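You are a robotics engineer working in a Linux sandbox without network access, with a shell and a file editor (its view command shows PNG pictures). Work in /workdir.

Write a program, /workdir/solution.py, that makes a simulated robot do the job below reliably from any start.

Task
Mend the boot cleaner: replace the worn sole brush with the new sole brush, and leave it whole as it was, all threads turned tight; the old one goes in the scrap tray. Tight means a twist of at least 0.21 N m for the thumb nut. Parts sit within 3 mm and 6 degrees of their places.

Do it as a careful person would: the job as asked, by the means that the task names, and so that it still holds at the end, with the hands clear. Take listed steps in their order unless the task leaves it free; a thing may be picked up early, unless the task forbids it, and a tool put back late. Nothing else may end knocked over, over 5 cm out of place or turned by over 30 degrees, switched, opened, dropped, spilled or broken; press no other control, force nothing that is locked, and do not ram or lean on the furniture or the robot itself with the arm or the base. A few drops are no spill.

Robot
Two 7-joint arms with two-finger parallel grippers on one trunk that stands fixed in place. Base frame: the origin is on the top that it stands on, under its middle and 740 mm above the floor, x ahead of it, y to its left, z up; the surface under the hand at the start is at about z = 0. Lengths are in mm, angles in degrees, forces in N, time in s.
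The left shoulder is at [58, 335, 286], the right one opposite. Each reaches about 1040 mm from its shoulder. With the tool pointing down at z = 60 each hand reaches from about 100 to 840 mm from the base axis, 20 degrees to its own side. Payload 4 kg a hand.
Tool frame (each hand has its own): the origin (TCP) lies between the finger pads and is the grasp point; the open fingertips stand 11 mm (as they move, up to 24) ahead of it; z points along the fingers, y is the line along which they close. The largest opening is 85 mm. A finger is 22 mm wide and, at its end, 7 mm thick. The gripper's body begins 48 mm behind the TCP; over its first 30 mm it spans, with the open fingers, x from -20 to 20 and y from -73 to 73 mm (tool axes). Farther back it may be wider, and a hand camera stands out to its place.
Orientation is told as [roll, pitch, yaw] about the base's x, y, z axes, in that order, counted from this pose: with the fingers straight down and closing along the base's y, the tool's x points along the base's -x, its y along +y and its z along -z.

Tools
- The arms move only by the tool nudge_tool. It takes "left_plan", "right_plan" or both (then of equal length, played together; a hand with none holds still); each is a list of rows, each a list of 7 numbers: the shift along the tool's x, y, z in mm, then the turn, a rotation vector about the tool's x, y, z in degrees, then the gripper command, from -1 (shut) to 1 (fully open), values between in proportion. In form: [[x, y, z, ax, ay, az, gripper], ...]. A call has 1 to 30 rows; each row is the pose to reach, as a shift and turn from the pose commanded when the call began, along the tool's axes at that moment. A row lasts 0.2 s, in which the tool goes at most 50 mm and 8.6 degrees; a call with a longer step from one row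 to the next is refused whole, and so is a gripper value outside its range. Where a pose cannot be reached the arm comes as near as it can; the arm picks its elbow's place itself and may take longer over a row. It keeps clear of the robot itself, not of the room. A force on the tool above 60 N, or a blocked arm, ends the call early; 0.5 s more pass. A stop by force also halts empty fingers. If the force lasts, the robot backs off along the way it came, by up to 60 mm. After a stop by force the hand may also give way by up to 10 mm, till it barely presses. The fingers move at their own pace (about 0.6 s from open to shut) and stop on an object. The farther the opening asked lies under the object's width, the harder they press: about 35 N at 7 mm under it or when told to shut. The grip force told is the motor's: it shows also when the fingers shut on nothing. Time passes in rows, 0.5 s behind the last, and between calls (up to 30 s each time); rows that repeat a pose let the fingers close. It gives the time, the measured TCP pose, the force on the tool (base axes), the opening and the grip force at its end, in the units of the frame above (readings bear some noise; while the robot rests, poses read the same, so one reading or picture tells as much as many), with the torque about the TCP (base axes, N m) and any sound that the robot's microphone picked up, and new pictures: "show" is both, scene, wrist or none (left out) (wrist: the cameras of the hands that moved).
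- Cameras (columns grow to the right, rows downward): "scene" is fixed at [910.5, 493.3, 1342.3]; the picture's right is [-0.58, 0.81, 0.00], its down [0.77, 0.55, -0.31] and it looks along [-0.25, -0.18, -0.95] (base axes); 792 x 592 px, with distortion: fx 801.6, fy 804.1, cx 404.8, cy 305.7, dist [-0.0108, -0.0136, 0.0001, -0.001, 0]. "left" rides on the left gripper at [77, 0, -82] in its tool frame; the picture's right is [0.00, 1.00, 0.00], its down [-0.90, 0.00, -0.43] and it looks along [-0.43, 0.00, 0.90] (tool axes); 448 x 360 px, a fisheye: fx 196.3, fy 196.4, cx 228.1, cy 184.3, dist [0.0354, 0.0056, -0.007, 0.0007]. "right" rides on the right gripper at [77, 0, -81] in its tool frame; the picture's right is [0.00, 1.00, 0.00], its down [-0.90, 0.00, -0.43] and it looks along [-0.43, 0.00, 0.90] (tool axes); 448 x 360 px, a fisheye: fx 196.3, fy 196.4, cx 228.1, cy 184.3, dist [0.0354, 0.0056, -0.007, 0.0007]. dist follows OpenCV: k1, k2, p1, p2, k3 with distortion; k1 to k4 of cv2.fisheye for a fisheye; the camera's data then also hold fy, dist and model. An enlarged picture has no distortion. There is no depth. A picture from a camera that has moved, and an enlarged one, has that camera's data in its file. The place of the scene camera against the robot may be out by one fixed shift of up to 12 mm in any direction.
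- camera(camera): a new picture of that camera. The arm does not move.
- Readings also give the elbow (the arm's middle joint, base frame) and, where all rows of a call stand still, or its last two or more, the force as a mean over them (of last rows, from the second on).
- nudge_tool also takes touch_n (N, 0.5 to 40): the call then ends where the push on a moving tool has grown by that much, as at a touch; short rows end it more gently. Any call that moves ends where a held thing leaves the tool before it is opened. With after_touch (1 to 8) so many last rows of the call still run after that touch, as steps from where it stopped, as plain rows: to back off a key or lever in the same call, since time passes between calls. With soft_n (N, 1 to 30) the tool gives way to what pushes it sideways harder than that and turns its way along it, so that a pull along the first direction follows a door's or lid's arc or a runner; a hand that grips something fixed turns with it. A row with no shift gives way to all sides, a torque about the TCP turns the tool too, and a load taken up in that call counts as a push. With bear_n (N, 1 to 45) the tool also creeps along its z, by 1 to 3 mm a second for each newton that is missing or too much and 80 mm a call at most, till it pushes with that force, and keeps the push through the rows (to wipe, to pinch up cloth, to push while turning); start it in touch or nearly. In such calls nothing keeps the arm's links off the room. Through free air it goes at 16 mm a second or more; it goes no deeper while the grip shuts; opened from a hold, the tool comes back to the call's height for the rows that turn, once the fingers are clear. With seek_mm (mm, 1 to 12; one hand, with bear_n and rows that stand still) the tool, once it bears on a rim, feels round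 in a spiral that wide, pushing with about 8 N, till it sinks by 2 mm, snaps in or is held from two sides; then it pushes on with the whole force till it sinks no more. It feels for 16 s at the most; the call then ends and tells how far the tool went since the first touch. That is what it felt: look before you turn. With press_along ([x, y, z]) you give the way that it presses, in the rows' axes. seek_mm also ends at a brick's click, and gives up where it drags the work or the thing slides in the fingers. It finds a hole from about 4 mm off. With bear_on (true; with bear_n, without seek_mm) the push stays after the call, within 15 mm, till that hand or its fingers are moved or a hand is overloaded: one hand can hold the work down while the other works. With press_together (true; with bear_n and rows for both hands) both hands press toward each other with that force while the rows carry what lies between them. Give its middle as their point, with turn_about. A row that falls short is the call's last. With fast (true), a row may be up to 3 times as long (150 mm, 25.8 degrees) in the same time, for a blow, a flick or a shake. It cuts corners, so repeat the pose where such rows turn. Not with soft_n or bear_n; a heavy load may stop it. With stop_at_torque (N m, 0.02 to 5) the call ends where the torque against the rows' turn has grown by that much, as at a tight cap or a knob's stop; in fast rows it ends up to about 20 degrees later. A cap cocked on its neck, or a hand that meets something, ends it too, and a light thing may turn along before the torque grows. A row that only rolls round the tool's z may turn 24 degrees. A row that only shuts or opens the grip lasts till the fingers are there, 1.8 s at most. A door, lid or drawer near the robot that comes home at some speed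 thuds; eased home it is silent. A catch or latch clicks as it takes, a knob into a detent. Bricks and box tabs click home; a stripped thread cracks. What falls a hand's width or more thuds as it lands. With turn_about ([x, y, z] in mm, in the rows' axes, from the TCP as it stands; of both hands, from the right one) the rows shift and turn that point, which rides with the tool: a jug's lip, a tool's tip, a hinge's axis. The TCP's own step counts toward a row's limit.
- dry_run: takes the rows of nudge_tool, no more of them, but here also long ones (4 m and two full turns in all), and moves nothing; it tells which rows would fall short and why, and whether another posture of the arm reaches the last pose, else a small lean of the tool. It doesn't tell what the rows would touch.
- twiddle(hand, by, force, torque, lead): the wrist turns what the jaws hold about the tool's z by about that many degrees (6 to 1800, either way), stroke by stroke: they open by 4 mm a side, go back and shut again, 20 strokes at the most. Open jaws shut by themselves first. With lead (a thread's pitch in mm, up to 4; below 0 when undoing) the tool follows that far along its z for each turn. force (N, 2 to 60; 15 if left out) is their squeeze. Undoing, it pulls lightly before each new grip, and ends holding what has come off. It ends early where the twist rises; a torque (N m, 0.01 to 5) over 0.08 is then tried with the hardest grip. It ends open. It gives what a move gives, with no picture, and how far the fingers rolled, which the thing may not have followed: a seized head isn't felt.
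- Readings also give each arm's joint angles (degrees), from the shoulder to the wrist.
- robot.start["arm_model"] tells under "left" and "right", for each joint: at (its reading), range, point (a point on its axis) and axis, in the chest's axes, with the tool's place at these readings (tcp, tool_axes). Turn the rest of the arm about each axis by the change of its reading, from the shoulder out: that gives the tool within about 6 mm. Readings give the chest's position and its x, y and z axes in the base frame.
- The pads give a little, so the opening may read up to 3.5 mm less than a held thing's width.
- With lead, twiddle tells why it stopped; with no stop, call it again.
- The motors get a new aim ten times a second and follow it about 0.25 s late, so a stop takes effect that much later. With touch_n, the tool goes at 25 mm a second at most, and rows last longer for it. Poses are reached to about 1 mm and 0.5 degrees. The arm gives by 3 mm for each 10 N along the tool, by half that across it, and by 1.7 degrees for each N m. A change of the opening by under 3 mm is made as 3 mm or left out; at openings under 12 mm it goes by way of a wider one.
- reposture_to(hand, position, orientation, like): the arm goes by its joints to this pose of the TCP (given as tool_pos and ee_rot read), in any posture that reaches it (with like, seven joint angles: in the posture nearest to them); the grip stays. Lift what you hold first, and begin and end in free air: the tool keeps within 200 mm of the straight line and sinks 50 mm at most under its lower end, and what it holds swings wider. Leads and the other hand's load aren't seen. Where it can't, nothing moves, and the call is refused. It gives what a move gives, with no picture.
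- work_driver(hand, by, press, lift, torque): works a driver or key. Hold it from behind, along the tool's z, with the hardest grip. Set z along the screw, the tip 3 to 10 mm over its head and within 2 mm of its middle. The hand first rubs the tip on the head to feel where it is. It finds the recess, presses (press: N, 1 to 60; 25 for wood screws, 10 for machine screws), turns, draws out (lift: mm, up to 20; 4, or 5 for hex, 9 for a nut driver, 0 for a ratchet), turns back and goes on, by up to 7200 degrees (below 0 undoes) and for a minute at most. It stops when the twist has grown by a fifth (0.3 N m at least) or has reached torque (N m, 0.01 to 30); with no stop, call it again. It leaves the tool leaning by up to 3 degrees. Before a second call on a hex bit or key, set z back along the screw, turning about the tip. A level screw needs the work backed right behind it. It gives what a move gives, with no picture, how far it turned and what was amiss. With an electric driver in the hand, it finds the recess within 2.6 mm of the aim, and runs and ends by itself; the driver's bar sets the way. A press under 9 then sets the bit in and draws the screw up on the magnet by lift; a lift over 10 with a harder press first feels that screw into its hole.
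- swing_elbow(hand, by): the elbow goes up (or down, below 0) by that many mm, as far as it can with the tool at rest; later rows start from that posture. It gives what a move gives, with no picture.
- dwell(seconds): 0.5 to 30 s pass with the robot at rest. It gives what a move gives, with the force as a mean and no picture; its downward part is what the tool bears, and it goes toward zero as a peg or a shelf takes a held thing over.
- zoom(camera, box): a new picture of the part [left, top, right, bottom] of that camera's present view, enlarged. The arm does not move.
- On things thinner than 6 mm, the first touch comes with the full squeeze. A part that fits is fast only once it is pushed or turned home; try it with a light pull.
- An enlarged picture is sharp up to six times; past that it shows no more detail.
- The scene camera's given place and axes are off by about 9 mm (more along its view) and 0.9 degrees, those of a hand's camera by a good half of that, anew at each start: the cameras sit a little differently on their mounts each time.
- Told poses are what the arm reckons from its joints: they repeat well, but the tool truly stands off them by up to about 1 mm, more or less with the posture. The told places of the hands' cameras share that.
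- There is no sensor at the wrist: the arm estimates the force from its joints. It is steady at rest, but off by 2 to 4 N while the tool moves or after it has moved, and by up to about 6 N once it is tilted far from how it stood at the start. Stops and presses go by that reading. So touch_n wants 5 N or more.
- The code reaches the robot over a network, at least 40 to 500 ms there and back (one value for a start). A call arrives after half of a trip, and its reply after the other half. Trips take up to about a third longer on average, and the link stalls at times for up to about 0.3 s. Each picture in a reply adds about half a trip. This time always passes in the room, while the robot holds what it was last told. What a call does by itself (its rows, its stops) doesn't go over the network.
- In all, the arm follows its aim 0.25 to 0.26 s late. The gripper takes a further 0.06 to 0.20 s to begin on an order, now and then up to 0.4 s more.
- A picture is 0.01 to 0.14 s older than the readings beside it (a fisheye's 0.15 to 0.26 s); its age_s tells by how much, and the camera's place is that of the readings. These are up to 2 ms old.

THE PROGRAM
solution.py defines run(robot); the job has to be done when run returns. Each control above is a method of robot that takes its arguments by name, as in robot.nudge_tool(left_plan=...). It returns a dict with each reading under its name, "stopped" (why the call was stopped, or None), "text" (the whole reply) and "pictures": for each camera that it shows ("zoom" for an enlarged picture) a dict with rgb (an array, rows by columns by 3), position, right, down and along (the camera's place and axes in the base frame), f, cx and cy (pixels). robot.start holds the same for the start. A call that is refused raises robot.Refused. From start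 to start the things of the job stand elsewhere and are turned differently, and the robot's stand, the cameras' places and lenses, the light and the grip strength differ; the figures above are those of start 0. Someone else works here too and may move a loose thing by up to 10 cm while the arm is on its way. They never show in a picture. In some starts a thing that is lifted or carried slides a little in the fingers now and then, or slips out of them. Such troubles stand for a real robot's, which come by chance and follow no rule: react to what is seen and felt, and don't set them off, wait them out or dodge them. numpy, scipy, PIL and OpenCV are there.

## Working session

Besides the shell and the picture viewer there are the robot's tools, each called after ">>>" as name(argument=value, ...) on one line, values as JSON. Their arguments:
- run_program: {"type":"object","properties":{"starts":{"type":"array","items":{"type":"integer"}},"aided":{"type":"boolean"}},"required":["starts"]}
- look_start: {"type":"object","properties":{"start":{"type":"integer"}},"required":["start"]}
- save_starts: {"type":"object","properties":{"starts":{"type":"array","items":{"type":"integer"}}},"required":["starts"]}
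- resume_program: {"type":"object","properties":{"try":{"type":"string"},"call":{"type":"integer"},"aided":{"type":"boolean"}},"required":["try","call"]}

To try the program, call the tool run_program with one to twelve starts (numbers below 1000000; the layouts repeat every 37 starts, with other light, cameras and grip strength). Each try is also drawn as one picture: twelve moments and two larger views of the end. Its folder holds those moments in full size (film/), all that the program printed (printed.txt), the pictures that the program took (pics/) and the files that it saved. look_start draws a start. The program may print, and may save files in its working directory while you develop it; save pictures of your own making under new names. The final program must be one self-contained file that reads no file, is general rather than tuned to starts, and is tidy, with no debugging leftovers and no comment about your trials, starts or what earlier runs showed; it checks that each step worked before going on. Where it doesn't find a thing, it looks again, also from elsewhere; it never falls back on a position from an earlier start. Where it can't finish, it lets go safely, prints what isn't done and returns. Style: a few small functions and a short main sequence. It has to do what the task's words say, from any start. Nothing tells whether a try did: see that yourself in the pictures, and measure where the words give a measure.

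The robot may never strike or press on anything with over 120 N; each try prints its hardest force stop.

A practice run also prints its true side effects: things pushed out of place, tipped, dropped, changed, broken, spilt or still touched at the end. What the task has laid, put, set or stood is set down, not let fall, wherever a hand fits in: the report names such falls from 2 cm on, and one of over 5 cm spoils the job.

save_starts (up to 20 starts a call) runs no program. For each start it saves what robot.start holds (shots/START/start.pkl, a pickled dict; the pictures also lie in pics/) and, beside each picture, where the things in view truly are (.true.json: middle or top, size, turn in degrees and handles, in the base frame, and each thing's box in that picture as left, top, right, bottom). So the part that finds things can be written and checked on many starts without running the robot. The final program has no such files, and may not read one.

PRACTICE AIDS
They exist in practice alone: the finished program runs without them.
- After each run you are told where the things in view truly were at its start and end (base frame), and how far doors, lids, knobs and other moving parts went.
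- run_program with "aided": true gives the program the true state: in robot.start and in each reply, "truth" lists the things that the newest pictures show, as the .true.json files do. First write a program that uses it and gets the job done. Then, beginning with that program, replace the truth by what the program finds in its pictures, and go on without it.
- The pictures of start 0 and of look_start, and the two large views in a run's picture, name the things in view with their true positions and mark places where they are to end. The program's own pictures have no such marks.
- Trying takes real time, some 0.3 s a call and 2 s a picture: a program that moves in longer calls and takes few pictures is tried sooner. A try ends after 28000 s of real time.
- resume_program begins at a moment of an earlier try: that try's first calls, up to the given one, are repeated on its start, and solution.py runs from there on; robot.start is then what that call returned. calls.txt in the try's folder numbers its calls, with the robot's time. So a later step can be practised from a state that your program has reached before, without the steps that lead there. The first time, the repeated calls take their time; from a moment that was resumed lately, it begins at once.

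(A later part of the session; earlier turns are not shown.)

```bash
cd /workdir; cat src/e_arm.py src/f_job.py
```

```text
# ---------------------------------------------------------------- an arm

HAND_TO_TOOL, CAMERA_PLACE = np.array([-1, 1, -1] * 2), [-77, 0, 81.7]
WRIST, SHOULDER, NEAREST, FARTHEST, MAX_ROLL = 309.5, 286.0, 250.0, 733.0, 140.0


class Arm:
    """Moves one hand, keeps the pose last commanded (aim) and takes that hand's pictures."""

    def __init__(self, robot, side):
        self.robot, self.side, self.foot = robot, side, FEET[side]
        self.reply, self.lens, self.bias = robot.start, robot.start["pictures"][side], np.zeros(3)
        self.bias = self.lens["position"] - apply(self.pose, CAMERA_PLACE)
        self.aim, self.opening, self.camera = self.pose, 85.0, inv(self.pose) @ View(self.lens).told
        self.mount, self.calibrated, self.parked = np.eye(4), False, False
        self.load = self.hold = None

    def read(self, name):
        return self.reply[f"{self.side}_{name}"]

    @property
    def pose(self):
        """The hand's measured pose, shifted to agree with the places told of its camera."""
        return pose(*(self.read("tool_pos") + self.bias), *self.read("ee_rot")[::-1])

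    def polar(self, T):
        """Radius and azimuth about the foot, height, and the roll away from a camera that points outward."""
        out = T[:2, 3] - self.foot
        return np.array([norm(out), bearing(out), T[2, 3], wrap(yaw_of(T) - bearing(out) - 180)])

    def from_polar(self, radius, azimuth, z, roll):
        return pose(*self.foot, z, azimuth) @ pose(radius, yaw=180 + roll)

    def rolled(self, T, roll):
        return self.from_polar(*self.polar(T)[:3], roll)

    def strain(self, xy, z, yaw):
        """How awkward it is to work with an upright hand at these places; infinite where the arm cannot."""
        out, to_mast = xy - self.foot, MAST - self.foot
        radius, roll = norm(out, axis=-1), np.abs(wrap(yaw - bearing(out.T) - 180))
        low, high = (np.hypot(radius, level + WRIST - SHOULDER) for level in (z, min(z + 120, 205)))
        past_mast = norm(np.clip(out @ to_mast / radius ** 2, 0, 1)[..., None] * out - to_mast, axis=-1)
        able = (low > NEAREST) & (high < FARTHEST) & (roll < MAX_ROLL) & (past_mast > 85) & (xy[..., 0] > -30)
        strain = 0.15 * roll + np.maximum(0, 290 - low) + np.maximum(0, high - 690) + np.maximum(0, 140 - past_mast)
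        return np.where(able, strain, np.inf)

    def ceiling(self, T):
        """The greatest height that the hand reaches at this place."""
        return SHOULDER - WRIST + np.sqrt(max(FARTHEST ** 2 - self.polar(T)[0] ** 2, 0))

    def within_reach(self, T):
        """The pose, moved toward or away from the foot as far as the arm needs."""
        radius, azimuth, z, roll = self.polar(T)
        limits = np.sqrt(np.maximum(np.square([NEAREST + 8, FARTHEST - 8]) - (z + WRIST - SHOULDER) ** 2, 200 ** 2))
        return self.from_polar(np.clip(radius, *limits), azimuth, z, np.clip(roll, -MAX_ROLL, MAX_ROLL))

    def play(self, rows, **options):
        """Runs rows of (step from the aim, opening); tells whether a touch or a twist ended them."""
        plan = [[*map(float, d * HAND_TO_TOOL), float(min(opening / 42.5 - 1, 1))] for d, opening in rows]
        self.reply = self.robot.nudge_tool(**{f"{self.side}_plan": plan}, **options)
        stopped, steps = self.reply["stopped"] or "", np.array([np.zeros(6)] + [d for d, _ in rows])
        touched = "row's line" in stopped
        ends = np.linspace(steps[:-1], steps[1:], 400).reshape(-1, 6) if touched else steps[-1:]
        misses = norm(ends - step_between(self.aim, self.pose), axis=1)
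        astray = misses.min() > 8 or stopped and not touched
        self.aim, self.opening = self.pose if astray else self.aim @ step(ends[misses.argmin()]), rows[-1][1]
        if self.load and abs(self.read("opening") - self.load.shape.width) > 6:
            part, self.load = self.load, None
            part.pose = self.aim @ self.hold
            raise Slip(f"the {part.name} slipped from the fingers")
        if astray:
            raise Setback(f"the {self.side} arm did not get where it was sent")
        return touched

    def follow(self, poses, pace=45.0, **options):
        """Goes through the poses at pace mm a row at most; tells whether it was stopped."""
        rows = [self.aim]
        for T in poses:
            last, d = rows[-1], step_between(rows[-1], T)
            count = int(max(norm(d[:3]) / pace, norm(d[3:]) / 8)) + 1
            rows += [last @ step(d * (i + 1) / count) for i in range(count)]
        return any(self.play([(step_between(self.aim, T), self.opening) for T in rows[i:i + 21]], **options)
                   for i in range(1, len(rows), 21))

    def feel(self, T, force=6.0, pace=45.0):
        """Goes straight to T unless it touches something first; tells whether it did."""
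        return self.follow([T], pace, touch_n=force)

    def set_opening(self, opening):
        self.play([(np.zeros(6), opening)])

    def arc(self, goal):
        """Upright poses on the way round the foot to the goal; the wrist stays off its stop."""
        start, end = self.polar(self.aim), self.polar(goal)
        wrist = -np.sign(self.foot[1]) * self.read("joint angles")[6]
        start[3] = wrist + wrap(start[3] - wrist)
        change = end - start
        length = norm([change[0], np.radians(change[1]) * max(start[0], end[0]), change[2]])
        count = int(max(length / 42, abs(change[1] + change[3]) / 7.5)) + 1
        return [self.from_polar(*(start + change * i / count)) for i in range(count + 1)]

    def raise_elbow(self):
        """Swings the elbow back over the line from shoulder to hand when it has drifted aside."""
        aside = apply(inv(pose(*self.foot, 0, self.polar(self.aim)[1])), self.read("elbow"))[1]
        if abs(aside) > 100:
            self.reply = self.robot.swing_elbow(hand=self.side, by=200)

    def unwind(self):
        """Takes the arm to its plain posture at the pose where it stands."""
        try:
            self.reply = self.robot.reposture_to(
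                hand=self.side, position=[*map(float, self.aim[:3, 3] - self.bias)],
                orientation=[0.0, 0.0, float(yaw_of(self.aim))], like=[0, 20, 0, 55, 0, 105, 0])
            self.aim = self.pose
        except self.robot.Refused:
            print(f"the {self.side} arm keeps its posture")

    def park(self, parked):
        """Raises the hand out of the other arm's way, or brings it back down."""
        ready = self.from_polar(360, 0, 480, 0)
        if parked != self.parked:
            self.follow(self.arc(ready) + [self.from_polar(330, 0, 660, 0) @ pose(pitch=40)] if parked else [ready])
            self.parked = parked

    def view(self, points=None):
        """A picture from the hand's camera, enlarged round the points if there are any."""
        if points is None:
            picture = self.robot.camera(camera=self.side)["pictures"][self.side]
        else:
            whole = View(self.lens)
            whole.pose = self.pose @ self.camera @ self.mount
            pixels = np.clip(whole.project(points), [70, 14], [378, 330])
            middle, half = (pixels.max(0) + pixels.min(0)) / 2, np.maximum(np.ptp(pixels, axis=0) / 2 + 14, 38)
            box = np.clip(np.r_[middle - half, middle + half], 0, [448, 360] * 2)
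            picture = self.robot.zoom(camera=self.side, box=[int(edge) for edge in box])["pictures"]["zoom"]
        view = View(picture, self.mount)
        self.aim = pose(*((view.told @ inv(self.camera)) - self.aim)[:3, 3]) @ self.aim
        view.solids = [(self.aim, box) for box in hand_blocks(self.read("opening"))]
        return view

# ---------------------------------------------------------------- the job

GOOD_MATCH, SEATED, ATTEMPTS = 0.45, 2.5, 8
STROKE, STROKE_ROWS, TIGHT = 252.0, 18, 0.3


class Job:
    """What is known of the table and the things on it, and the steps of the work."""

    def __init__(self, robot):
        self.robot, self.table = robot, Table()
        self.arms, self.arm = [Arm(robot, side) for side in FEET], None
        self.base, self.tray = Thing("base", BASE), Thing("scrap tray", TRAY)
        self.new = Thing("new sole brush", NEW_BRUSH, self.base, pose(z=14))
        self.worn = Thing("worn sole brush", WORN_BRUSH, self.base, pose(z=14), True)
        self.frame = Thing("keeper frame", FRAME, self.base, pose(z=30), True)
        ends = [pose(POST_X, yaw=180), pose(-POST_X)]
        self.sides = [Thing("side brush", SIDE_BRUSH, self.base, raised(end, 34), True) for end in ends]
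        self.nuts = [Thing("thumb nut", NUT, self.base, raised(end, 109), True) for end in ends]
        self.things = [self.base, self.tray, self.new, self.worn, self.frame, *self.sides, *self.nuts]

    def solids(self, *but):
        if self.arm and self.arm.load:
            self.arm.load.pose = self.arm.aim @ self.arm.hold
        return TRUNK + [solid for thing in self.things if thing not in but for solid in thing.solids]

    # ------------------------------------------------------------ moving about

    def use(self, arm):
        """Makes this the working arm and parks the other."""
        for other in self.arms:
            if other is not arm and not other.parked:
                self.arm = other
                other.follow([at_height(other.aim, max(other.aim[2, 3], min(TALL + 50, other.ceiling(other.aim))))])
                other.park(True)
        self.arm = arm
        arm.park(False)
        if abs(arm.read("joint angles")[2]) > 70 and not arm.load:
            self.travel(arm.from_polar(480, 0, 420, 0))
            arm.unwind()

    def travel(self, goal):
        """Takes the hand to the goal, or as low over it as is safe, clear of all that is known."""
        arm = self.arm
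        heights = self.table.heights(self.solids(arm.load))
        points = underside(hand_blocks(arm.opening) + [CAMERA])
        if arm.load:
            points = np.r_[points, apply(arm.hold, underside(arm.load.shape.blocks))]
        path = arm.arc(goal)
        safe = [T[2, 3] + 15 - headroom(heights, apply(T, points)) for T in path]
        path = [at_height(T, min(max(T[2, 3], *safe), arm.ceiling(T))) for T in path]
        end = at_height(path[-1], min(max(goal[2, 3], safe[-1]), path[-1][2, 3]))
        arm.follow(path[:1] + path + path[-1:] + [end] * 3)
        arm.raise_elbow()

    # ------------------------------------------------------------ looking

    def view(self, thing, hand=None):
        """An enlarged view of the thing, from the hand pose if one is given."""
        if hand is not None:
            self.travel(self.arm.within_reach(hand))
        return self.arm.view(apply(thing.pose, thing.shape.corners))

    def spot_in(self, views, thing):
        """Seeks the thing all over the table; tells whether it showed."""
        places = grid(span(450, slack_for(thing.shape)), span(680, slack_for(thing.shape)))
        places = places[relief(self.solids(thing))[cell_of(places + [530, 0])] == 0]
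        T, score = max((search(view, thing.shape, pose(530), places) for view in views), key=lambda match: match[1])
        thing.pose = T if score > (0.25 if thing is self.base else 0.55) else None
        return thing.pose is not None

    def find(self, views, thing):
        """Seeks the thing in the views, then from lookouts of both hands."""
        lookouts = [(arm, azimuth) for arm in self.arms for azimuth in (-40, 0, 40)]
        while not self.spot_in(views, thing):
            if not lookouts:
                raise Unfinished(f"the {thing.name} is not to be seen")
            arm, azimuth = lookouts.pop(0)
            self.use(arm)
            self.travel(arm.from_polar(480, np.sign(arm.foot[1]) * min(azimuth, 10), 420, -2 * azimuth))
            views = [arm.view(), View(self.robot.camera(camera="scene")["pictures"]["scene"])]

    def survey(self):
        """Finds the things, charts the table and reserves a spot for each part that will come off."""
        first = [View(picture) for picture in self.robot.start["pictures"].values()]
        self.find(first, self.base)
        arm, views = min(self.arms, key=lambda arm: abs(arm.polar(self.base.pose)[0] - 470)), []
        self.use(arm)
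        for roll in np.sign(arm.polar(arm.aim)[3] or 1) * np.array([115, 0, -115]):
            self.travel(arm.within_reach(arm.rolled(at_height(self.base.pose, 400), roll)))
            views.append(arm.view())
        self.base.pose = search(views[1], BASE, self.base.pose, square(60, 14))[0]
        self.table.chart(views, self.solids())
        self.calibrate()
        for view in views:
            view.pose = view.told @ arm.mount
        for thing in (self.tray, self.new):
            if not self.spot_in(views, thing):
                self.find(first, thing)
        self.table.chart(views, self.solids())
        for part in (self.frame, *self.sides, *self.nuts):
            part.spot = self.free_spot(part, [[self.plan(part, None, [arm])[:2]] for arm in self.arms])

    def calibrate(self):
        """Learns how the working hand's camera sits from views of the base."""
        arm, views = self.arm, []
        turn = np.sign(arm.polar(arm.aim)[3] or 1)
        for roll, x, y, z in ((115, 40, 0, 380), (115, 0, -50, 220), (0, 0, 50, 220), (-115, 70, 0, 220)):
            views.append(self.view(self.base, arm.rolled(at_height(self.base.pose, z), turn * roll) @ pose(x, y)))
        arm.mount, self.base.pose, error = calibrate(views, self.base.pose, self.solids(self.base))
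        if error > 1:
            raise Unfinished("the views of the cleaner do not agree")
        arm.calibrated = True

    def fit(self, views, thing, freedom=FLAT):
        """Refines the thing's pose if it shows close to where it is expected; tells whether it does."""
        T, _ = best_match(views[0], thing.shape, thing.pose, square(8, 1.5), thing.shape.yaws(4, 2), 2)
        T, share = refine(views, thing.shape, T, freedom, self.solids(thing))
        if share > GOOD_MATCH:
            thing.pose = T
        return share > GOOD_MATCH

    def locate(self, thing, hand, shifts=(0,)):
        """Measures the thing from the hand pose, shifted sideways; seeks it farther off if it has moved."""
        for reach, roll in ((0, 0), (130, 0), (130, 90), (220, -90), (300, 0)):
            if reach:
                before = thing.pose
                self.travel(self.arm.within_reach(self.arm.rolled(raised(before, 140 + reach), roll)))
                places = square(reach, slack_for(thing.shape))
                others = [other for other in self.things if other is thing or other.seated and thing is self.base]
                places = places[relief(self.solids(*others))[cell_of(places + before[:2, 3])] < before[2, 3] + 5]
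                T = search(self.arm.view(), thing.shape, before, places)[0]
                thing.pose = min((T @ turn for turn in thing.shape.turns), key=lambda T: norm(step_between(before, T)[3:]))
                hand = pose(*(thing.pose - before)[:3, 3]) @ hand
            if self.fit([self.view(thing, hand @ pose(y=y)) for y in shifts], thing):
                return
            if reach:
                thing.pose = before
        raise Unfinished(f"the {thing.name} is not to be found")

    def measure_hold(self):
        """Measures how the load sits in the fingers: it may have slid along the pads or pivoted between them."""
        arm, part = self.arm, self.arm.load
        shape, others, view = part.shape, self.solids(part), self.view(part)
        slides = grid(span(8, 1), span(9, 1.5) - 5) @ arm.aim[:3, [0, 2]].T
        pivots = [inv(arm.hold) @ pose(pitch=pitch) @ arm.hold for pitch in span(10, 2)]
        guesses = [(part.pose, LEVEL), (best_match(view, shape, levelled(part.pose), slides, [pose()], 1)[0], LEVEL),
                   (best_match(view, shape, part.pose, slides, pivots, 1)[0], HELD)]
        needed = GOOD_MATCH
        for guess, freedom in guesses:
            T, share = refine([view], shape, guess, freedom, others)
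            if share > needed:
                arm.hold, needed = inv(arm.aim) @ T, share + 0.1

    # ------------------------------------------------------------ planning

    def cost(self, arm, part, hand, heights):
        """How awkward this pose of the hand is; infinite where the arm cannot take it."""
        fingers = underside(hand_blocks(part.shape.width + 12) + [CAMERA])
        squeeze = max(0, -headroom(heights, apply(hand, fingers)))
        return 10 * squeeze + arm.strain(hand[:2, 3], hand[2, 3], yaw_of(hand))

    def plan(self, part, goal=None, arms=None):
        """The best arm, grip and turn of the goal for taking the part there; no arm if none reaches both."""
        heights = self.table.heights(self.solids(*(t for t in self.things if t is part or t is self.tray or t.seated)), 0)
        best, least = (None, None, None), np.inf
        for arm in arms or self.arms:
            for grip in [inv(arm.hold)] if arm.load else part.shape.grips:
                start = 0 if arm.load else self.cost(arm, part, levelled(part.pose) @ grip, heights)
                start += 60 * (arm is not self.arm) + norm(grip[:2, 3]) + 25 * (part.shape is SIDE_BRUSH) * (grip[0, 0] < 0)
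                for turn in part.shape.turns if start < least else []:
                    total = start + (0 if goal is None else self.cost(arm, part, goal @ turn @ grip, heights))
                    if total < least:
                        best, least = (arm, grip, turn), total
        return best

    def free_spot(self, part, teams):
        """A roomy place near the cleaner where all of one team, each an arm with its grip, can stand the part."""
        solids = self.solids(part)
        for other in self.things:
            for T in (other.spot, None if other.seated else other.pose):
                if T is not None and other is not part and other.shape.width:
                    solids += [(T, box) for box in other.shape.blocks + [block(40, other.shape.width + 70, 0, 1)]]
        room, heights = self.table.room(solids), self.table.heights(solids)
        places = CORNER + CELL * np.argwhere(self.table.firm & (room > 20))[::2]
        shifts = np.c_[places, np.zeros(len(places))][:, None]
        hand = underside(hand_blocks(part.shape.width + 24) + [CAMERA], 25)
        best, most = None, -np.inf
        for turn, team in product([pose(yaw=yaw) for yaw in range(0, 360, 15)], teams):
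            if any(arm is None for arm, _ in team):
                continue
            margin = room[cell_of(shifts + apply(turn, underside(part.shape.blocks)))].min(1)
            score = np.where(margin > 8, np.minimum(margin, 45), -np.inf)
            score -= 0.06 * norm(places - self.base.pose[:2, 3], axis=1)
            for arm, grip in team:
                H = turn @ grip
                score -= 0.2 * arm.strain(places + H[:2, 3], H[2, 3], yaw_of(H)) + 15 * (arm is not self.arm)
                score[headroom(heights, shifts + apply(H, hand)) < -1] = -np.inf
            if score.max(initial=most) > most:
                best, most = pose(*places[score.argmax()]) @ turn, score.max()
        if best is None:
            raise Unfinished(f"there is no room to put the {part.name} down")
        return best

    # ------------------------------------------------------------ handling

    def clear_height(self, part, T):
        """How far a part at T has to rise to be free of the posts or the tray's rim."""
        if apart(T, self.base.pose) < POST_X + 20:
            return POST_TOP + 12 - T[2, 3]
        return 40 if apart(T, self.tray.pose) < 60 else 15

    def pick(self, part, grip):
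        arm, shape = self.arm, part.shape
        arm.opening = min(shape.width + 24, 85)
        over = levelled(part.pose) @ grip
        self.locate(self.base if part.seated else part, raised(over, 130 if shape.length > 100 else 70))
        hand = levelled(part.pose) @ grip
        self.travel(raised(hand, 10))
        if arm.feel(hand):
            arm.follow([raised(arm.aim, 30)])
            raise Setback(f"the fingers met something on their way to the {part.name}")
        arm.set_opening(shape.width - 12)
        if abs(arm.read("opening") - shape.width) > 4:
            self.let_go(shape)
            raise Setback(f"the fingers missed the {part.name}")
        seated, rise = part.seated, self.clear_height(part, part.pose)
        arm.load, arm.hold = part, inv(grip)
        if arm.feel(raised(hand, 8), 7, pace=2) or arm.feel(raised(hand, rise), 12):
            arm.feel(hand, 12)
            self.let_go(shape)
            part.pose, part.seated = hand @ inv(grip), seated
            raise Setback(f"the {part.name} does not come free")

    def let_go(self, shape):
        self.arm.load = None
        self.arm.set_opening(min(shape.width + 18, 85))
        self.arm.follow([raised(self.arm.aim, 30)], 20)

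    def lower(self, hand, ledges, sway):
        """Feels its way down to the hand pose, circling by sway mm at the heights of ledges; tells whether it touched."""
        arm = self.arm
        for ledge in ledges if sway else []:
            circles = [raised(hand, ledge + 2 - i / 4) @ pose(yaw=60 * i) @ pose(sway, yaw=-60 * i) for i in range(19)]
            if arm.feel(raised(hand, ledge + 2)) or arm.follow(circles + [raised(hand, ledge - 3)], touch_n=8):
                return True
        return arm.feel(raised(hand, 3)) or arm.feel(raised(hand, -5), pace=1.5)

    def place(self, part, support, seat):
        """Lowers the load to its seat on the support (or on the table) and lets go once it rests there."""
        arm, fitted = self.arm, support is self.base
        goal = (support.pose if support else pose()) @ seat
        rise = self.clear_height(part, goal)
        if support:
            self.locate(support, raised(levelled(goal @ inv(arm.hold)), rise + 10), (100, -100) if fitted else (80,))
            goal = support.pose @ seat
        self.travel(raised(levelled(goal @ inv(arm.hold)), rise if support else 90))
        if part is not self.worn:
            self.measure_hold()
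        hand = goal @ inv(arm.hold)
        arm.follow([raised(hand, max(rise, arm.aim[2, 3] - hand[2, 3]))] * 2)
        ledges = [z - goal[2, 3] for z in ([POCKET_TOP] if part is self.new else [POST_TOP, SHOULDER_TOP]) if z > goal[2, 3]]
        touched = self.lower(hand, ledges, fitted * min(part.misses, 3) * 0.7)
        error = arm.aim[2, 3] - hand[2, 3]
        if fitted and error < SEATED:
            self.measure_hold()
            error = np.abs(apply(arm.aim @ arm.hold, part.shape.corners) - apply(goal, part.shape.corners))[:, 2].max()
        if not touched or error > (SEATED if fitted else 15 if support else 8):
            part.misses += 1
            if not support:
                self.table.bare &= relief([(goal, box) for box in part.shape.blocks]) == 0
            arm.feel(raised(hand, max(rise, error + 20)), 15)
            raise Setback(f"the {part.name} did not come down on its place")
        self.let_go(part.shape)
        part.pose, part.seated, part.misses = goal, fitted, 0

    def retrieve(self, part):
        """Works out where a part that slipped has come to rest: back on its seat or on the table."""
        self.arm.follow([raised(self.arm.aim, 60)])
        fall, seat = levelled(part.pose), self.base.pose @ part.seat
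        part.pose, part.seated = at_height(fall, 0), apart(fall, seat) < 6

    def persist(self, work, part):
        """Does a piece of work on the part, again after each setback."""
        for _ in range(ATTEMPTS):
            try:
                return work(part)
            except Setback as setback:
                print(f"{setback}; trying again")
                if isinstance(setback, Slip):
                    self.retrieve(part)
        raise Unfinished(f"the {part.name} could not be brought to its place")

    def move(self, part, support, seat):
        """Takes the part to its seat on the support (or on the table), by way of the table if no arm reaches both."""
        goal = (support.pose if support else pose()) @ seat
        arm, grip, turn = self.plan(part, goal, [self.arm] if self.arm.load else None)
        if arm is None:
            self.hand_over(part, goal)
            arm, grip, turn = self.plan(part, goal)
        if arm is None:
            raise Unfinished(f"the {part.name} is out of reach")
        self.use(arm)
        if not arm.calibrated:
            self.calibrate()
        if not arm.load:
            self.pick(part, grip)
        self.place(part, support, seat @ turn)

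    def hand_over(self, part, goal):
        """Stands the part where the arm that reaches the goal can take it."""
        giver = self.plan(part, None, [self.arm] if self.arm.load else None)
        start, part.pose = (part.pose, part.seated), goal
        taker = self.plan(part)
        part.pose, part.seated = start
        if giver[0] is None or taker[0] is None:
            raise Unfinished(f"the {part.name} is out of reach")
        self.move(part, None, self.free_spot(part, [[giver[:2], (taker[0], giver[1])]]))

    def lay_down(self, part):
        """Stands the part on its spot, or on a new one if that has turned out to be taken."""
        if part.misses and self.arm.load:
            part.spot = self.free_spot(part, [[(self.arm, inv(self.arm.hold))]])
        self.move(part, None, part.spot)

    def discard(self, part):
        self.move(part, self.tray, pose(z=4))
        self.locate(self.tray, raised(self.arm.aim, 120))
        if apart(part.pose, self.tray.pose) > 25:
            part.pose = at_height(part.pose, 0)
            raise Setback(f"the {part.name} is not in the scrap tray")

    def put_in(self, part):
        self.move(part, self.base, part.seat)

    def withdraw(self):
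        """Sets down what the hand still holds and takes the hand clear."""
        arm = self.arm
        if arm and arm.load:
            part, part.misses = arm.load, 1
            try:
                self.lay_down(part)
            except Unfinished:
                arm.load = None
                arm.feel(at_height(arm.aim, 0))
                self.let_go(part.shape)
        if arm:
            arm.set_opening(max(arm.opening, arm.read("opening") + 8))
            arm.feel(arm.within_reach(at_height(arm.aim, max(arm.aim[2, 3], 250))), 15)

    # ------------------------------------------------------------ the nuts

    def reach_nut(self, nut, roll):
        """Puts open fingers round the nut on its post, with the wrist rolled for a stroke."""
        arm = self.plan(nut)[0]
        if arm is None:
            raise Unfinished("a thumb nut is out of reach")
        self.use(arm)
        if not arm.calibrated:
            self.calibrate()
        arm.opening = NUT.width + 14
        self.locate(self.base, arm.rolled(raised(nut.pose, 100), 0))
        hand = arm.rolled(nut.pose @ NUT.grips[0], roll)
        self.travel(raised(hand, 10))
        if arm.feel(hand):
            raise Setback("the fingers met something on their way to the thumb nut")

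    def stroke(self, nut, turn, press=0.0):
        """Turns the nut by turn degrees, following its thread, and rolls the open hand back; tells whether it bound."""
        arm, start, rise = self.arm, self.arm.aim, PITCH * turn / 360
        share = np.linspace(0, 1, STROKE_ROWS + 1)
        rows = [(np.array([0, 0, rise * s - press * (s > 0), 0, 0, turn * s]), NUT.width - 12) for s in share]
        bound = arm.play(rows, **({"stop_at_torque": 0.15} if turn < 0 else {}))
        if abs(arm.read("opening") - NUT.width) > 4:
            raise Setback("the thumb nut is not between the fingers")
        if bound:
            arm.set_opening(NUT.width + 14)
            return True
        arm.play([(np.array([0, 0, press * (s > 0), 0, 0, -turn * s]), NUT.width + 14) for s in share])
        arm.aim, nut.seat = raised(start, rise), raised(nut.seat, rise)
        return False

    def take_off(self, nut):
        """Undoes the nut and lays it on its spot."""
        if nut.seated:
            self.reach_nut(nut, -STROKE / 2)
            while nut.seat[2, 3] < THREAD_START + 0.5:
                self.stroke(nut, STROKE)
            nut.seat = at_height(nut.seat, THREAD_START)
            self.let_go(NUT)
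        self.lay_down(nut)

    def put_on(self, nut):
        """Sets the nut on its post and turns it tight."""
        if not nut.seated:
            self.put_in(nut)
        self.reach_nut(nut, STROKE / 2)
        while nut.seat[2, 3] > SHOULDER_TOP + 1.5 and not self.stroke(nut, -STROKE, press=1.0):
            pass
        arm = self.arm
        arm.follow(arm.arc(arm.rolled(arm.aim, 0)))
        for _ in range(3):
            arm.reply = self.robot.twiddle(hand=arm.side, by=720, torque=TIGHT, lead=PITCH)
            arm.aim = arm.pose
            if arm.reply["stopped"]:
                break
        self.let_go(NUT)


def run(robot):
    job = Job(robot)
    steps = [*((job.take_off, nut) for nut in job.nuts),
             *((job.lay_down, part) for part in (*job.sides, job.frame)),
             (job.discard, job.worn),
             *((job.put_in, part) for part in (job.new, job.frame, *job.sides[::-1])),
             *((job.put_on, nut) for nut in job.nuts[::-1])]
    try:
        job.survey()
        while steps:
            job.persist(*steps[0])
            steps.pop(0)
        print("The boot cleaner is mended.")
    except (Unfinished, robot.Refused) as reason:
        left = ", ".join(f"{work.__name__.replace('_', ' ')} the {part.name}" for work, part in steps)
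        print(f"Stopped: {reason}. Not done: {left}.")
    try:
        job.withdraw()
    except (Unfinished, robot.Refused) as reason:
        print(f"The hand may not be clear: {reason}.")
```

```bash
cd /workdir; cat src/a_geometry.py src/b_shapes.py src/c_vision.py src/d_table.py
```

```text
"""Mends the boot cleaner: takes it apart, swaps the sole brush and builds it up again.

Poses are 4x4 matrices in the base frame, in mm. A hand's pose has its origin at the TCP, z up
the wrist, y along the fingers' travel and the camera on its -x side. A part's pose has its
origin in the middle of its underside.
"""
from itertools import product

import cv2
import numpy as np
from numpy.linalg import inv, norm
from scipy import ndimage
from scipy.optimize import least_squares
from scipy.spatial.transform import Rotation


class Unfinished(Exception):
    """The job cannot go on."""


class Setback(Unfinished):
    """A step failed in a way that another attempt may mend."""


class Slip(Setback):
    """The load has left the fingers."""


# ---------------------------------------------------------------- poses

def pose(x=0.0, y=0.0, z=0.0, yaw=0.0, pitch=0.0, roll=0.0):
    T = np.eye(4)
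    T[:3, :3] = Rotation.from_euler("xyz", [roll, pitch, yaw], degrees=True).as_matrix()
    T[:3, 3] = x, y, z
    return T


def step(d):
    """The pose of a shift and a rotation vector in degrees."""
    T = pose(*d[:3])
    T[:3, :3] = Rotation.from_rotvec(d[3:], degrees=True).as_matrix()
    return T


def step_between(A, B):
    D = inv(A) @ B
    return np.r_[D[:3, 3], Rotation.from_matrix(D[:3, :3]).as_rotvec(degrees=True)]


def apply(T, points):
    return np.asarray(points, float) @ T[:3, :3].T + T[:3, 3]


def wrap(angle):
    return (angle + 180) % 360 - 180


def bearing(v):
    return np.degrees(np.arctan2(v[1], v[0]))


def yaw_of(T):
    return bearing(T[:2, 0])


def tilt_of(T):
    return np.degrees(np.arccos(np.clip(T[2, 2], -1, 1)))


def raised(T, dz):
    return pose(z=dz) @ T


def at_height(T, z):
    return raised(T, z - T[2, 3])


def levelled(T):
    return pose(*T[:3, 3], yaw_of(T))


def apart(A, B):
    return norm(A[:2, 3] - B[:2, 3])


def grid(xs, ys):
    return np.stack(np.meshgrid(xs, ys, indexing="ij"), -1).reshape(-1, 2)


def span(reach, pitch):
    return np.arange(-int(reach / pitch), int(reach / pitch) + 1) * pitch


def square(reach, pitch):
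    return grid(span(reach, pitch), span(reach, pitch))


# ---------------------------------------------------------------- the parts' shapes

class Outline:
    """The rim of an upright prism with round corners, as points with outward normals.

    cue names the colour in which the inside stands out from what lies round it.
    """

    def __init__(self, length, width, radius, bottom, top, cue, x=0.0, count=80):
        t = (np.arange(count) + 0.5) / count
        a, b, arc = length / 2 - radius, width / 2 - radius, np.pi / 2 * radius
        ends = np.cumsum([0] + [2 * b, arc, 2 * a, arc] * 2)
        knots = np.repeat([[a, -b], [a, b], [-a, b], [-a, -b], [a, -b]], 2, axis=0)[1:]
        angle = np.interp(t * ends[-1], ends, np.repeat(np.arange(5), 2)[:-1] * np.pi / 2)
        self.normals = np.c_[np.cos(angle), np.sin(angle), 0 * t]
        core = [np.interp(t * ends[-1], ends, knots[:, k]) for k in (0, 1)]
        self.points = np.c_[core[0] + x, core[1], 0 * t + top] + radius * self.normals
        self.drop, self.cue = top - bottom, cue

    def silhouette(self, eye):
        """The rim seen from eye (part frame): the bottom one where the side shows."""
        facing = ((eye[..., None, :] - self.points) * self.normals).sum(-1) > 0
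        return self.points - facing[..., None] * [0, 0, self.drop]


def block(length, width, bottom, top, x=0.0, y=0.0):
    return np.array([[x - length / 2, y - width / 2, bottom], [x + length / 2, y + width / 2, top]])


def underside(blocks, pitch=15):
    """Points spread over the blocks' bottom faces."""
    faces = [grid(*(np.linspace(a, b, 2 + int((b - a) / pitch)) for a, b in box.T[:2])) for box in blocks]
    return np.concatenate([np.c_[face, np.full(len(face), box[0, 2])] for face, box in zip(faces, blocks)])


def hand_blocks(opening):
    """The room that a hand takes: fingers, links, body, camera and wrist."""
    tip = np.interp(opening, [30, 50, 72, 85], [24, 21, 16, 11])
    jaws = [part for side in (1, -1) for part in (
        block(22, 10, -tip, 40, y=side * (opening / 2 + 5)),
        block(38, 28, 30 - tip, 80, y=side * (opening / 2 + 14)))]
    return jaws + [block(70, 80, 60, 150), block(130, 110, 150, 300)]


CAMERA = block(40, 50, 68, 110, x=-77)


class Shape:
    """What a thing looks like (outlines), the room it takes (blocks) and how it is gripped."""

    def __init__(self, outlines, blocks, symmetry=180, width=0.0, grip_height=0.0, grip_shifts=(0,)):
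        self.outlines, self.blocks, self.width = outlines, blocks, width
        self.turns = [pose(yaw=yaw) for yaw in range(0, 360, symmetry)]
        self.symmetry, self.round = symmetry, symmetry < 90
        self.grips = [pose(yaw=yaw) @ pose(x, 0, grip_height)
                      for x in grip_shifts for yaw in range(0, 360, min(symmetry, 180))]
        low, high = np.min(blocks, axis=(0, 1)), np.max(blocks, axis=(0, 1))
        self.length, self.height = high[0] - low[0], high[2]
        self.corners = np.c_[np.repeat(grid(*np.c_[low, high][:2]), 2, axis=0), [0, high[2]] * 4]

    def yaws(self, reach, pitch):
        return [pose(yaw=yaw) for yaw in span(0 if self.round else reach, pitch)]


POST_X, POST_TOP, THREAD_START, SHOULDER_TOP, POCKET_TOP, PITCH = 100.0, 123.0, 117.0, 109.0, 19.0, 1.25
BASE = Shape([Outline(270, 140, 20, 1, 10.8, "green", count=160)],
             [block(262, 132, 0, 14), block(8, 8, 14, POST_TOP, POST_X), block(8, 8, 14, POST_TOP, -POST_X)])
TRAY = Shape([Outline(220, 110, 10, 0, 30, "red")], [block(214, 104, 0, 30)])
NEW_BRUSH, WORN_BRUSH = (
    Shape([Outline(170.2, 50.2, 0.5, 0, 15.6, cue, count=320)], [block(170, 50, 0, 16), block(130, 46, 16, 41)],
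          width=50, grip_height=25, grip_shifts=(15, 26)) for cue in ("warm", "any"))
FRAME = Shape([Outline(244.3, 72.3, 0.5, 4, 4, "any", count=160), Outline(142, 44.6, 0.5, 3, 4, "any"),
               Outline(9, 9, 4.5, 4, 4, "any", POST_X, 20), Outline(9, 9, 4.5, 4, 4, "any", -POST_X, 20)],
              [block(244, 72, 0, 4), block(122, 6, 4, 24, y=34), block(122, 6, 4, 24, y=-34)],
              width=72, grip_height=25, grip_shifts=(0, 25))
SIDE_BRUSH = Shape([Outline(29.5, 49.4, 1, 1, 75, "warm"), Outline(9.8, 9.8, 4.9, 75, 75, "dark", count=24)],
                   [block(30, 50, 0, 75), block(26, 46, 22, 72, x=28)], 360, width=50, grip_height=66)
NUT = Shape([Outline(28.7, 28.7, 14.35, 5.7, 16, "warm", count=60), Outline(9.5, 9.5, 4.75, 16.3, 16.3, "dark", count=24)],
            [block(24, 24, 0, 16)], 30, width=30, grip_height=27)


class Thing:
    """A thing on the table or, while it is seated, on the cleaner's base."""

    def __init__(self, name, shape, base=None, seat=None, seated=False):
        self.name, self.shape, self.base, self.seat, self.seated = name, shape, base, seat, seated
        self.loose_pose, self.spot, self.misses = None, None, 0

    @property
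    def pose(self):
        return self.base.pose @ self.seat if self.seated and self.base.pose is not None else self.loose_pose

    @pose.setter
    def pose(self, T):
        self.loose_pose, self.seated = T, False

    @property
    def solids(self):
        return [] if self.pose is None else [(self.pose, box) for box in self.shape.blocks]

# ---------------------------------------------------------------- vision

CUES = {"green": [-0.5, 1, -0.5], "warm": [0.5, 0, -0.5], "red": [0.5, -0.5, 0], "dark": [-0.17] * 3}
FULL_CONTRAST = 0.12


class View:
    """A picture and the pose of its camera, corrected by the error of the camera's mount."""

    def __init__(self, picture, mount=np.eye(4)):
        self.lens = picture
        self.told = pose(*picture["position"])
        axes = np.c_[picture["right"], picture["down"], picture["along"]]
        self.told[:3, :3] = Rotation.from_matrix(axes).as_matrix()
        self.pose, self.solids = self.told @ mount, []
        self.colours = np.log(cv2.GaussianBlur(picture["rgb"].astype(np.float32), (0, 0), 0.7) + 25)

    def project(self, points):
        x, y, z = np.moveaxis(apply(inv(self.pose), points), -1, 0)
        model, k = self.lens.get("model"), self.lens.get("dist")
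        if model == "fisheye":
            r = np.hypot(x, y) + 1e-9
            t = np.arctan2(r, z)
            scale = np.where(t < 1.1, t * np.polyval([*k[::-1], 1], t * t), 9) / r
        else:
            scale = 1 / np.maximum(z, 1e-3)
            if model == "radial":
                scale = scale * np.polyval([k[1], k[0], 1], np.minimum((x * x + y * y) * scale ** 2, 2))
        f, fy = self.lens["f"], self.lens.get("fy", self.lens["f"])
        return np.stack([self.lens["cx"] + f * x * scale, self.lens["cy"] + fy * y * scale], -1)

    def sample(self, pixels):
        """Log colours at pixels; NaN outside the picture."""
        flat = np.clip(pixels, -9, 9999).astype(np.float32).reshape(-1, pixels.shape[-2], 2)
        parts = [cv2.remap(self.colours, flat[i:i + 30000], None, cv2.INTER_LINEAR, borderValue=(np.nan,) * 3)
                 for i in range(0, len(flat), 30000)]
        return np.concatenate(parts).reshape(*pixels.shape[:-1], 3)


def contrast(inside, outside, cue):
    change = np.nan_to_num(inside - outside)
    if cue == "any":
        return 0.5 * norm(change, axis=-1)
    return change @ np.float32(CUES[cue])


def hidden(eye, points, solids):
    """Which points lie behind one of the solids, each a (pose, block) pair."""
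    behind = np.zeros(len(points), bool)
    for T, box in solids:
        start, ray = apply(inv(T), eye), (points - eye) @ T[:3, :3]
        cuts = (box[:, None] - start) / np.where(np.abs(ray) < 1e-9, 1e-9, ray)
        enter, leave = cuts.min(0).max(1), cuts.max(0).min(1)
        behind |= (enter < leave) & (leave > 0) & ((1 - enter) * norm(ray, axis=1) > 3)
    return behind


def best_match(view, shape, guess, shifts, turns, slack):
    """Tries the shape at shifts (base frame) and turns (own frame) of guess; gives the best pose and its score."""
    best, best_score = guess, -1.0
    outlines = [o for o in shape.outlines if np.ptp(o.points[:, 0]) > 3 * slack]
    shifts = np.pad(shifts, [(0, 0), (0, 3 - shifts.shape[1])])
    for turn in turns:
        T = guess @ turn
        eyes = apply(inv(T), view.pose[:3, 3] - shifts)
        scores = []
        for outline in outlines:
            some = slice(None, None, 2 if slack < 2.5 else 4)
            rim = apply(T, outline.silhouette(eyes)[:, some]) + shifts[:, None]
            out = slack * outline.normals[some] @ T[:3, :3].T
            gain = contrast(view.sample(view.project(rim - out)), view.sample(view.project(rim + out)), outline.cue)
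            scores.append(np.tanh(gain / FULL_CONTRAST))
        score = np.concatenate(scores, axis=1).mean(1)
        if score.max() > best_score:
            best, best_score = pose(*shifts[score.argmax()]) @ T, score.max()
    return best, best_score


def search(view, shape, guess, shifts):
    """The best match of the shape, turned in any way, at shifts of guess that lie about a slack apart."""
    slack = slack_for(shape)
    T, _ = best_match(view, shape, guess, shifts, shape.yaws(shape.symmetry / 2, 12), 0.7 * slack)
    return best_match(view, shape, T, square(1.5 * slack, slack / 4), shape.yaws(10, 2.5), slack / 4)


def slack_for(shape):
    return np.clip(shape.length / 8, 5, 14)


def find_edges(view, shape, T, reach, solids):
    """Seeks the picture's edge within reach mm of each visible point of the shape's outlines.

    Gives the points (part frame), their edges' pixels and normals, the mm per pixel there and
    how many points were in sight.
    """
    eye, found, in_sight = view.pose[:3, 3], [], 0
    solids = solids + view.solids + [(T, box) for box in shape.blocks]
    for outline in shape.outlines:
        local = outline.silhouette(apply(inv(T), eye))
        rim, out = apply(T, local), outline.normals @ T[:3, :3].T
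        pixel = view.project(rim)
        along = view.project(rim + 0.1 * np.cross(out, T[:3, 2])) - pixel
        along /= norm(along, axis=1, keepdims=True) + 1e-12
        across = along[:, ::-1] * [1, -1]
        across *= np.sign(((view.project(rim + 0.1 * out) - pixel) * across).sum(1))[:, None]
        grain = ((rim - eye) @ view.pose[:3, 2]) / view.lens["f"]
        half = max(2.5, reach / max(np.median(grain), 0.05))
        offsets = span(half + 1.5, 0.5)
        lines = pixel[:, None] + offsets[:, None] * across[:, None]
        profile = np.mean([view.sample(lines + k * along[:, None]) for k in (-1.5, 0, 1.5)], axis=0)
        gain = contrast(profile[:, :-4], profile[:, 4:], outline.cue)
        offsets = offsets[2:-2]
        peaks = (gain[:, 1:-1] >= gain[:, :-2]) & (gain[:, 1:-1] > gain[:, 2:])
        i = 1 + (peaks * gain[:, 1:-1] * np.exp(-0.5 * (offsets[1:-1] / half) ** 2)).argmax(1)
        a, b, c = (gain[np.arange(len(i)), i + k] for k in (-1, 0, 1))
        offset = offsets[i] + 0.25 * (c - a) / np.maximum(2 * b - a - c, 1e-6)
        seen = np.isfinite(profile).all((1, 2)) & ~hidden(eye, rim, solids)
        good = seen & (b > FULL_CONTRAST / 4) & (b >= a) & (b >= c)
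        in_sight += seen.sum()
        found.append(np.c_[local, pixel + offset[:, None] * across, across, grain][good])
    return np.concatenate(found), in_sight


def misfit(view, T, edges):
    """How many pixels each edge lies off the outline."""
    return ((view.project(apply(T, edges[:, :3])) - edges[:, 3:5]) * edges[:, 5:7]).sum(1)


FLAT = np.array([30, 30, 0, 0, 0, 20])
LEVEL = np.array([30, 30, 10, 0, 0, 20])
HELD = np.array([30, 30, 10, 0, 10, 20])
FREE = np.array([30, 30, 10, 10, 10, 20])


def refine(views, shape, T, freedom, solids, reaches=(3, 1.5, 0.8)):
    """Fits the outlines to the views' edges; gives the pose and the share of them that match."""
    freedom = freedom * [1, 1, 1, 1, 1, not shape.round]
    for reach in reaches:
        edges, in_sight = zip(*(find_edges(view, shape, T, reach, solids) for view in views))
        if sum(map(len, edges)) < 15:
            return T, 0.0

        def errors(d):
            return np.concatenate([misfit(v, T @ step(d * freedom), e) for v, e in zip(views, edges)] + [d])
        fit = least_squares(errors, np.zeros(6), loss="cauchy", f_scale=max(0.7, reach), max_nfev=25)
        T = T @ step(fit.x * freedom)
    grain = np.concatenate(edges)[:, 7]
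    close = np.abs(fit.fun[:-6]) < np.maximum(1.0, 0.6 / grain)
    return T, close.sum() / max(sum(in_sight), 40)


def calibrate(views, T, solids):
    """Fits the mount's error and the base's pose to views of the base from several hand poses."""
    mount, spread = inv(views[0].told) @ views[0].pose, np.array([5, 5, 5, 1, 1, 1])

    def place(x):
        for view in views:
            view.pose = view.told @ mount @ step(x[:6] * spread)
        return T @ step(x[6:] * FLAT)
    own = [refine([v], BASE, best_match(v, BASE, T, square(24, 3), BASE.yaws(4, 2), 3)[0], FREE, solids)[0]
           for v in views]
    edges = [find_edges(view, BASE, fitted, 1, solids)[0] for view, fitted in zip(views, own)]

    def errors(x):
        base = place(x)
        return np.concatenate([misfit(v, base, e) * e[:, 7] for v, e in zip(views, edges)] + [x])
    x = least_squares(errors, np.zeros(12), loss="soft_l1", f_scale=0.5).x
    return mount @ step(x[:6] * spread), place(x), np.median(np.abs(errors(x)))


# ---------------------------------------------------------------- the table

CELL, TALL = 5.0, 290.0
CORNER, CELLS = np.array([-400.0, -850.0]), (320, 340)
FEET = {"left": np.array([60.0, 330.0]), "right": np.array([60.0, -330.0])}
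MAST = np.array([-55.0, 0.0])
TRUNK = [(pose(*foot), block(96, 96, 0, 340)) for foot in FEET.values()] + [
    (pose(), block(130, 96, 0, 110, x=-17)), (pose(*MAST), block(44, 44, 0, 900))]


def cell_of(points):
    cells = np.clip(np.round((points[..., :2] - CORNER) / CELL).astype(int), 0, np.subtract(CELLS, 1))
    return cells[..., 0], cells[..., 1]


def relief(solids):
    """The height of the solids over each cell."""
    heights = np.zeros(CELLS, np.float32)
    for T, box in sorted(solids, key=lambda solid: solid[0][2, 3] + solid[1][1, 2]):
        corners = apply(T, np.c_[grid(*box.T[:2]), np.full(4, box[1, 2])])
        cv2.fillConvexPoly(heights, cv2.convexHull(np.int32(cell_of(corners)[::-1]).T.copy()), corners[:, 2].max())
    return heights


def between_edges(steps, occupied):
    """Which lines of cells may be table and which surely are, given the long straight steps along them."""
    lines, used, edges = np.arange(len(steps)), np.flatnonzero(occupied), np.flatnonzero(steps > 300 / CELL)
    ends = np.array([edges[edges < used[0]].max(initial=0), edges[edges > used[-1]].min(initial=len(steps))])
    sure = np.where(np.abs(ends - used[[0, -1]]) < 200 / CELL, ends, used[[0, -1]])
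    return [(lines > first) & (lines < last) for first, last in (ends, sure)]


class Table:
    """Where the top looks bare, where it is firm (well inside its edges) and where something unknown stands."""

    def __init__(self):
        self.bare = self.firm = np.zeros(CELLS, bool)
        self.tall = ~self.bare

    def chart(self, views, solids):
        points = np.c_[CORNER + CELL * grid(*map(np.arange, CELLS)), np.zeros(np.prod(CELLS))]
        occupied = relief(solids) > 0
        nearby = ndimage.binary_dilation(occupied, iterations=12) & ~ndimage.binary_dilation(occupied, iterations=4)
        bare, foreign, steps = np.zeros(CELLS), np.zeros(CELLS), [0, 0]
        for view in views:
            colours = view.sample(view.project(points).reshape(*CELLS, 2))
            colours[hidden(view.pose[:3, 3], points, solids + view.solids).reshape(CELLS)] = np.nan
            change = cv2.blur(np.nan_to_num(colours - np.nanmedian(colours[nearby], axis=0), nan=9), (3, 3))
            light = change.mean(2)
            seen, tint = light < 0.8, norm(change - light[..., None], axis=2)
            like = (tint < 0.04) & (np.abs(light) < 0.5)
            bare, foreign = bare + like, foreign + (seen & ~like)
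            for axis in (0, 1):
                ahead, behind = np.roll(change, 2, axis), np.roll(change, -2, axis)
                jump = norm(ahead - behind, axis=2) + 3 * (ahead - behind).std(axis=2)
                edge = (jump > 0.15) & (jump < 3) & (np.roll(like, 3, axis) | np.roll(like, -3, axis))
                runs = ndimage.binary_opening(edge, np.ones((1, 20) if axis == 0 else (20, 1)))
                steps[axis] = np.maximum(steps[axis], runs.sum(1 - axis))
        core = ndimage.binary_erosion(occupied, iterations=3)
        maybe, sure = map(np.outer, *(between_edges(steps[axis], core.any(1 - axis)) for axis in (0, 1)))
        self.bare = maybe & ndimage.binary_opening(bare > foreign, iterations=3)
        self.firm = ndimage.binary_erosion(sure, iterations=6)
        self.tall = maybe & ndimage.binary_opening((bare <= foreign) & (foreign > 0), iterations=5)

    def heights(self, solids, margin=10):
        size = 1 + 2 * round(margin / CELL)
        return cv2.dilate(np.maximum(relief(solids), np.float32(TALL) * self.tall), np.ones((size, size), np.uint8))

    def room(self, solids):
        """How far each cell lies from the next one that is not bare."""
        return CELL * ndimage.distance_transform_edt(self.bare & (relief(solids) == 0))


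def headroom(heights, points):
    return (points[..., 2] - heights[cell_of(points)]).min(-1)
```

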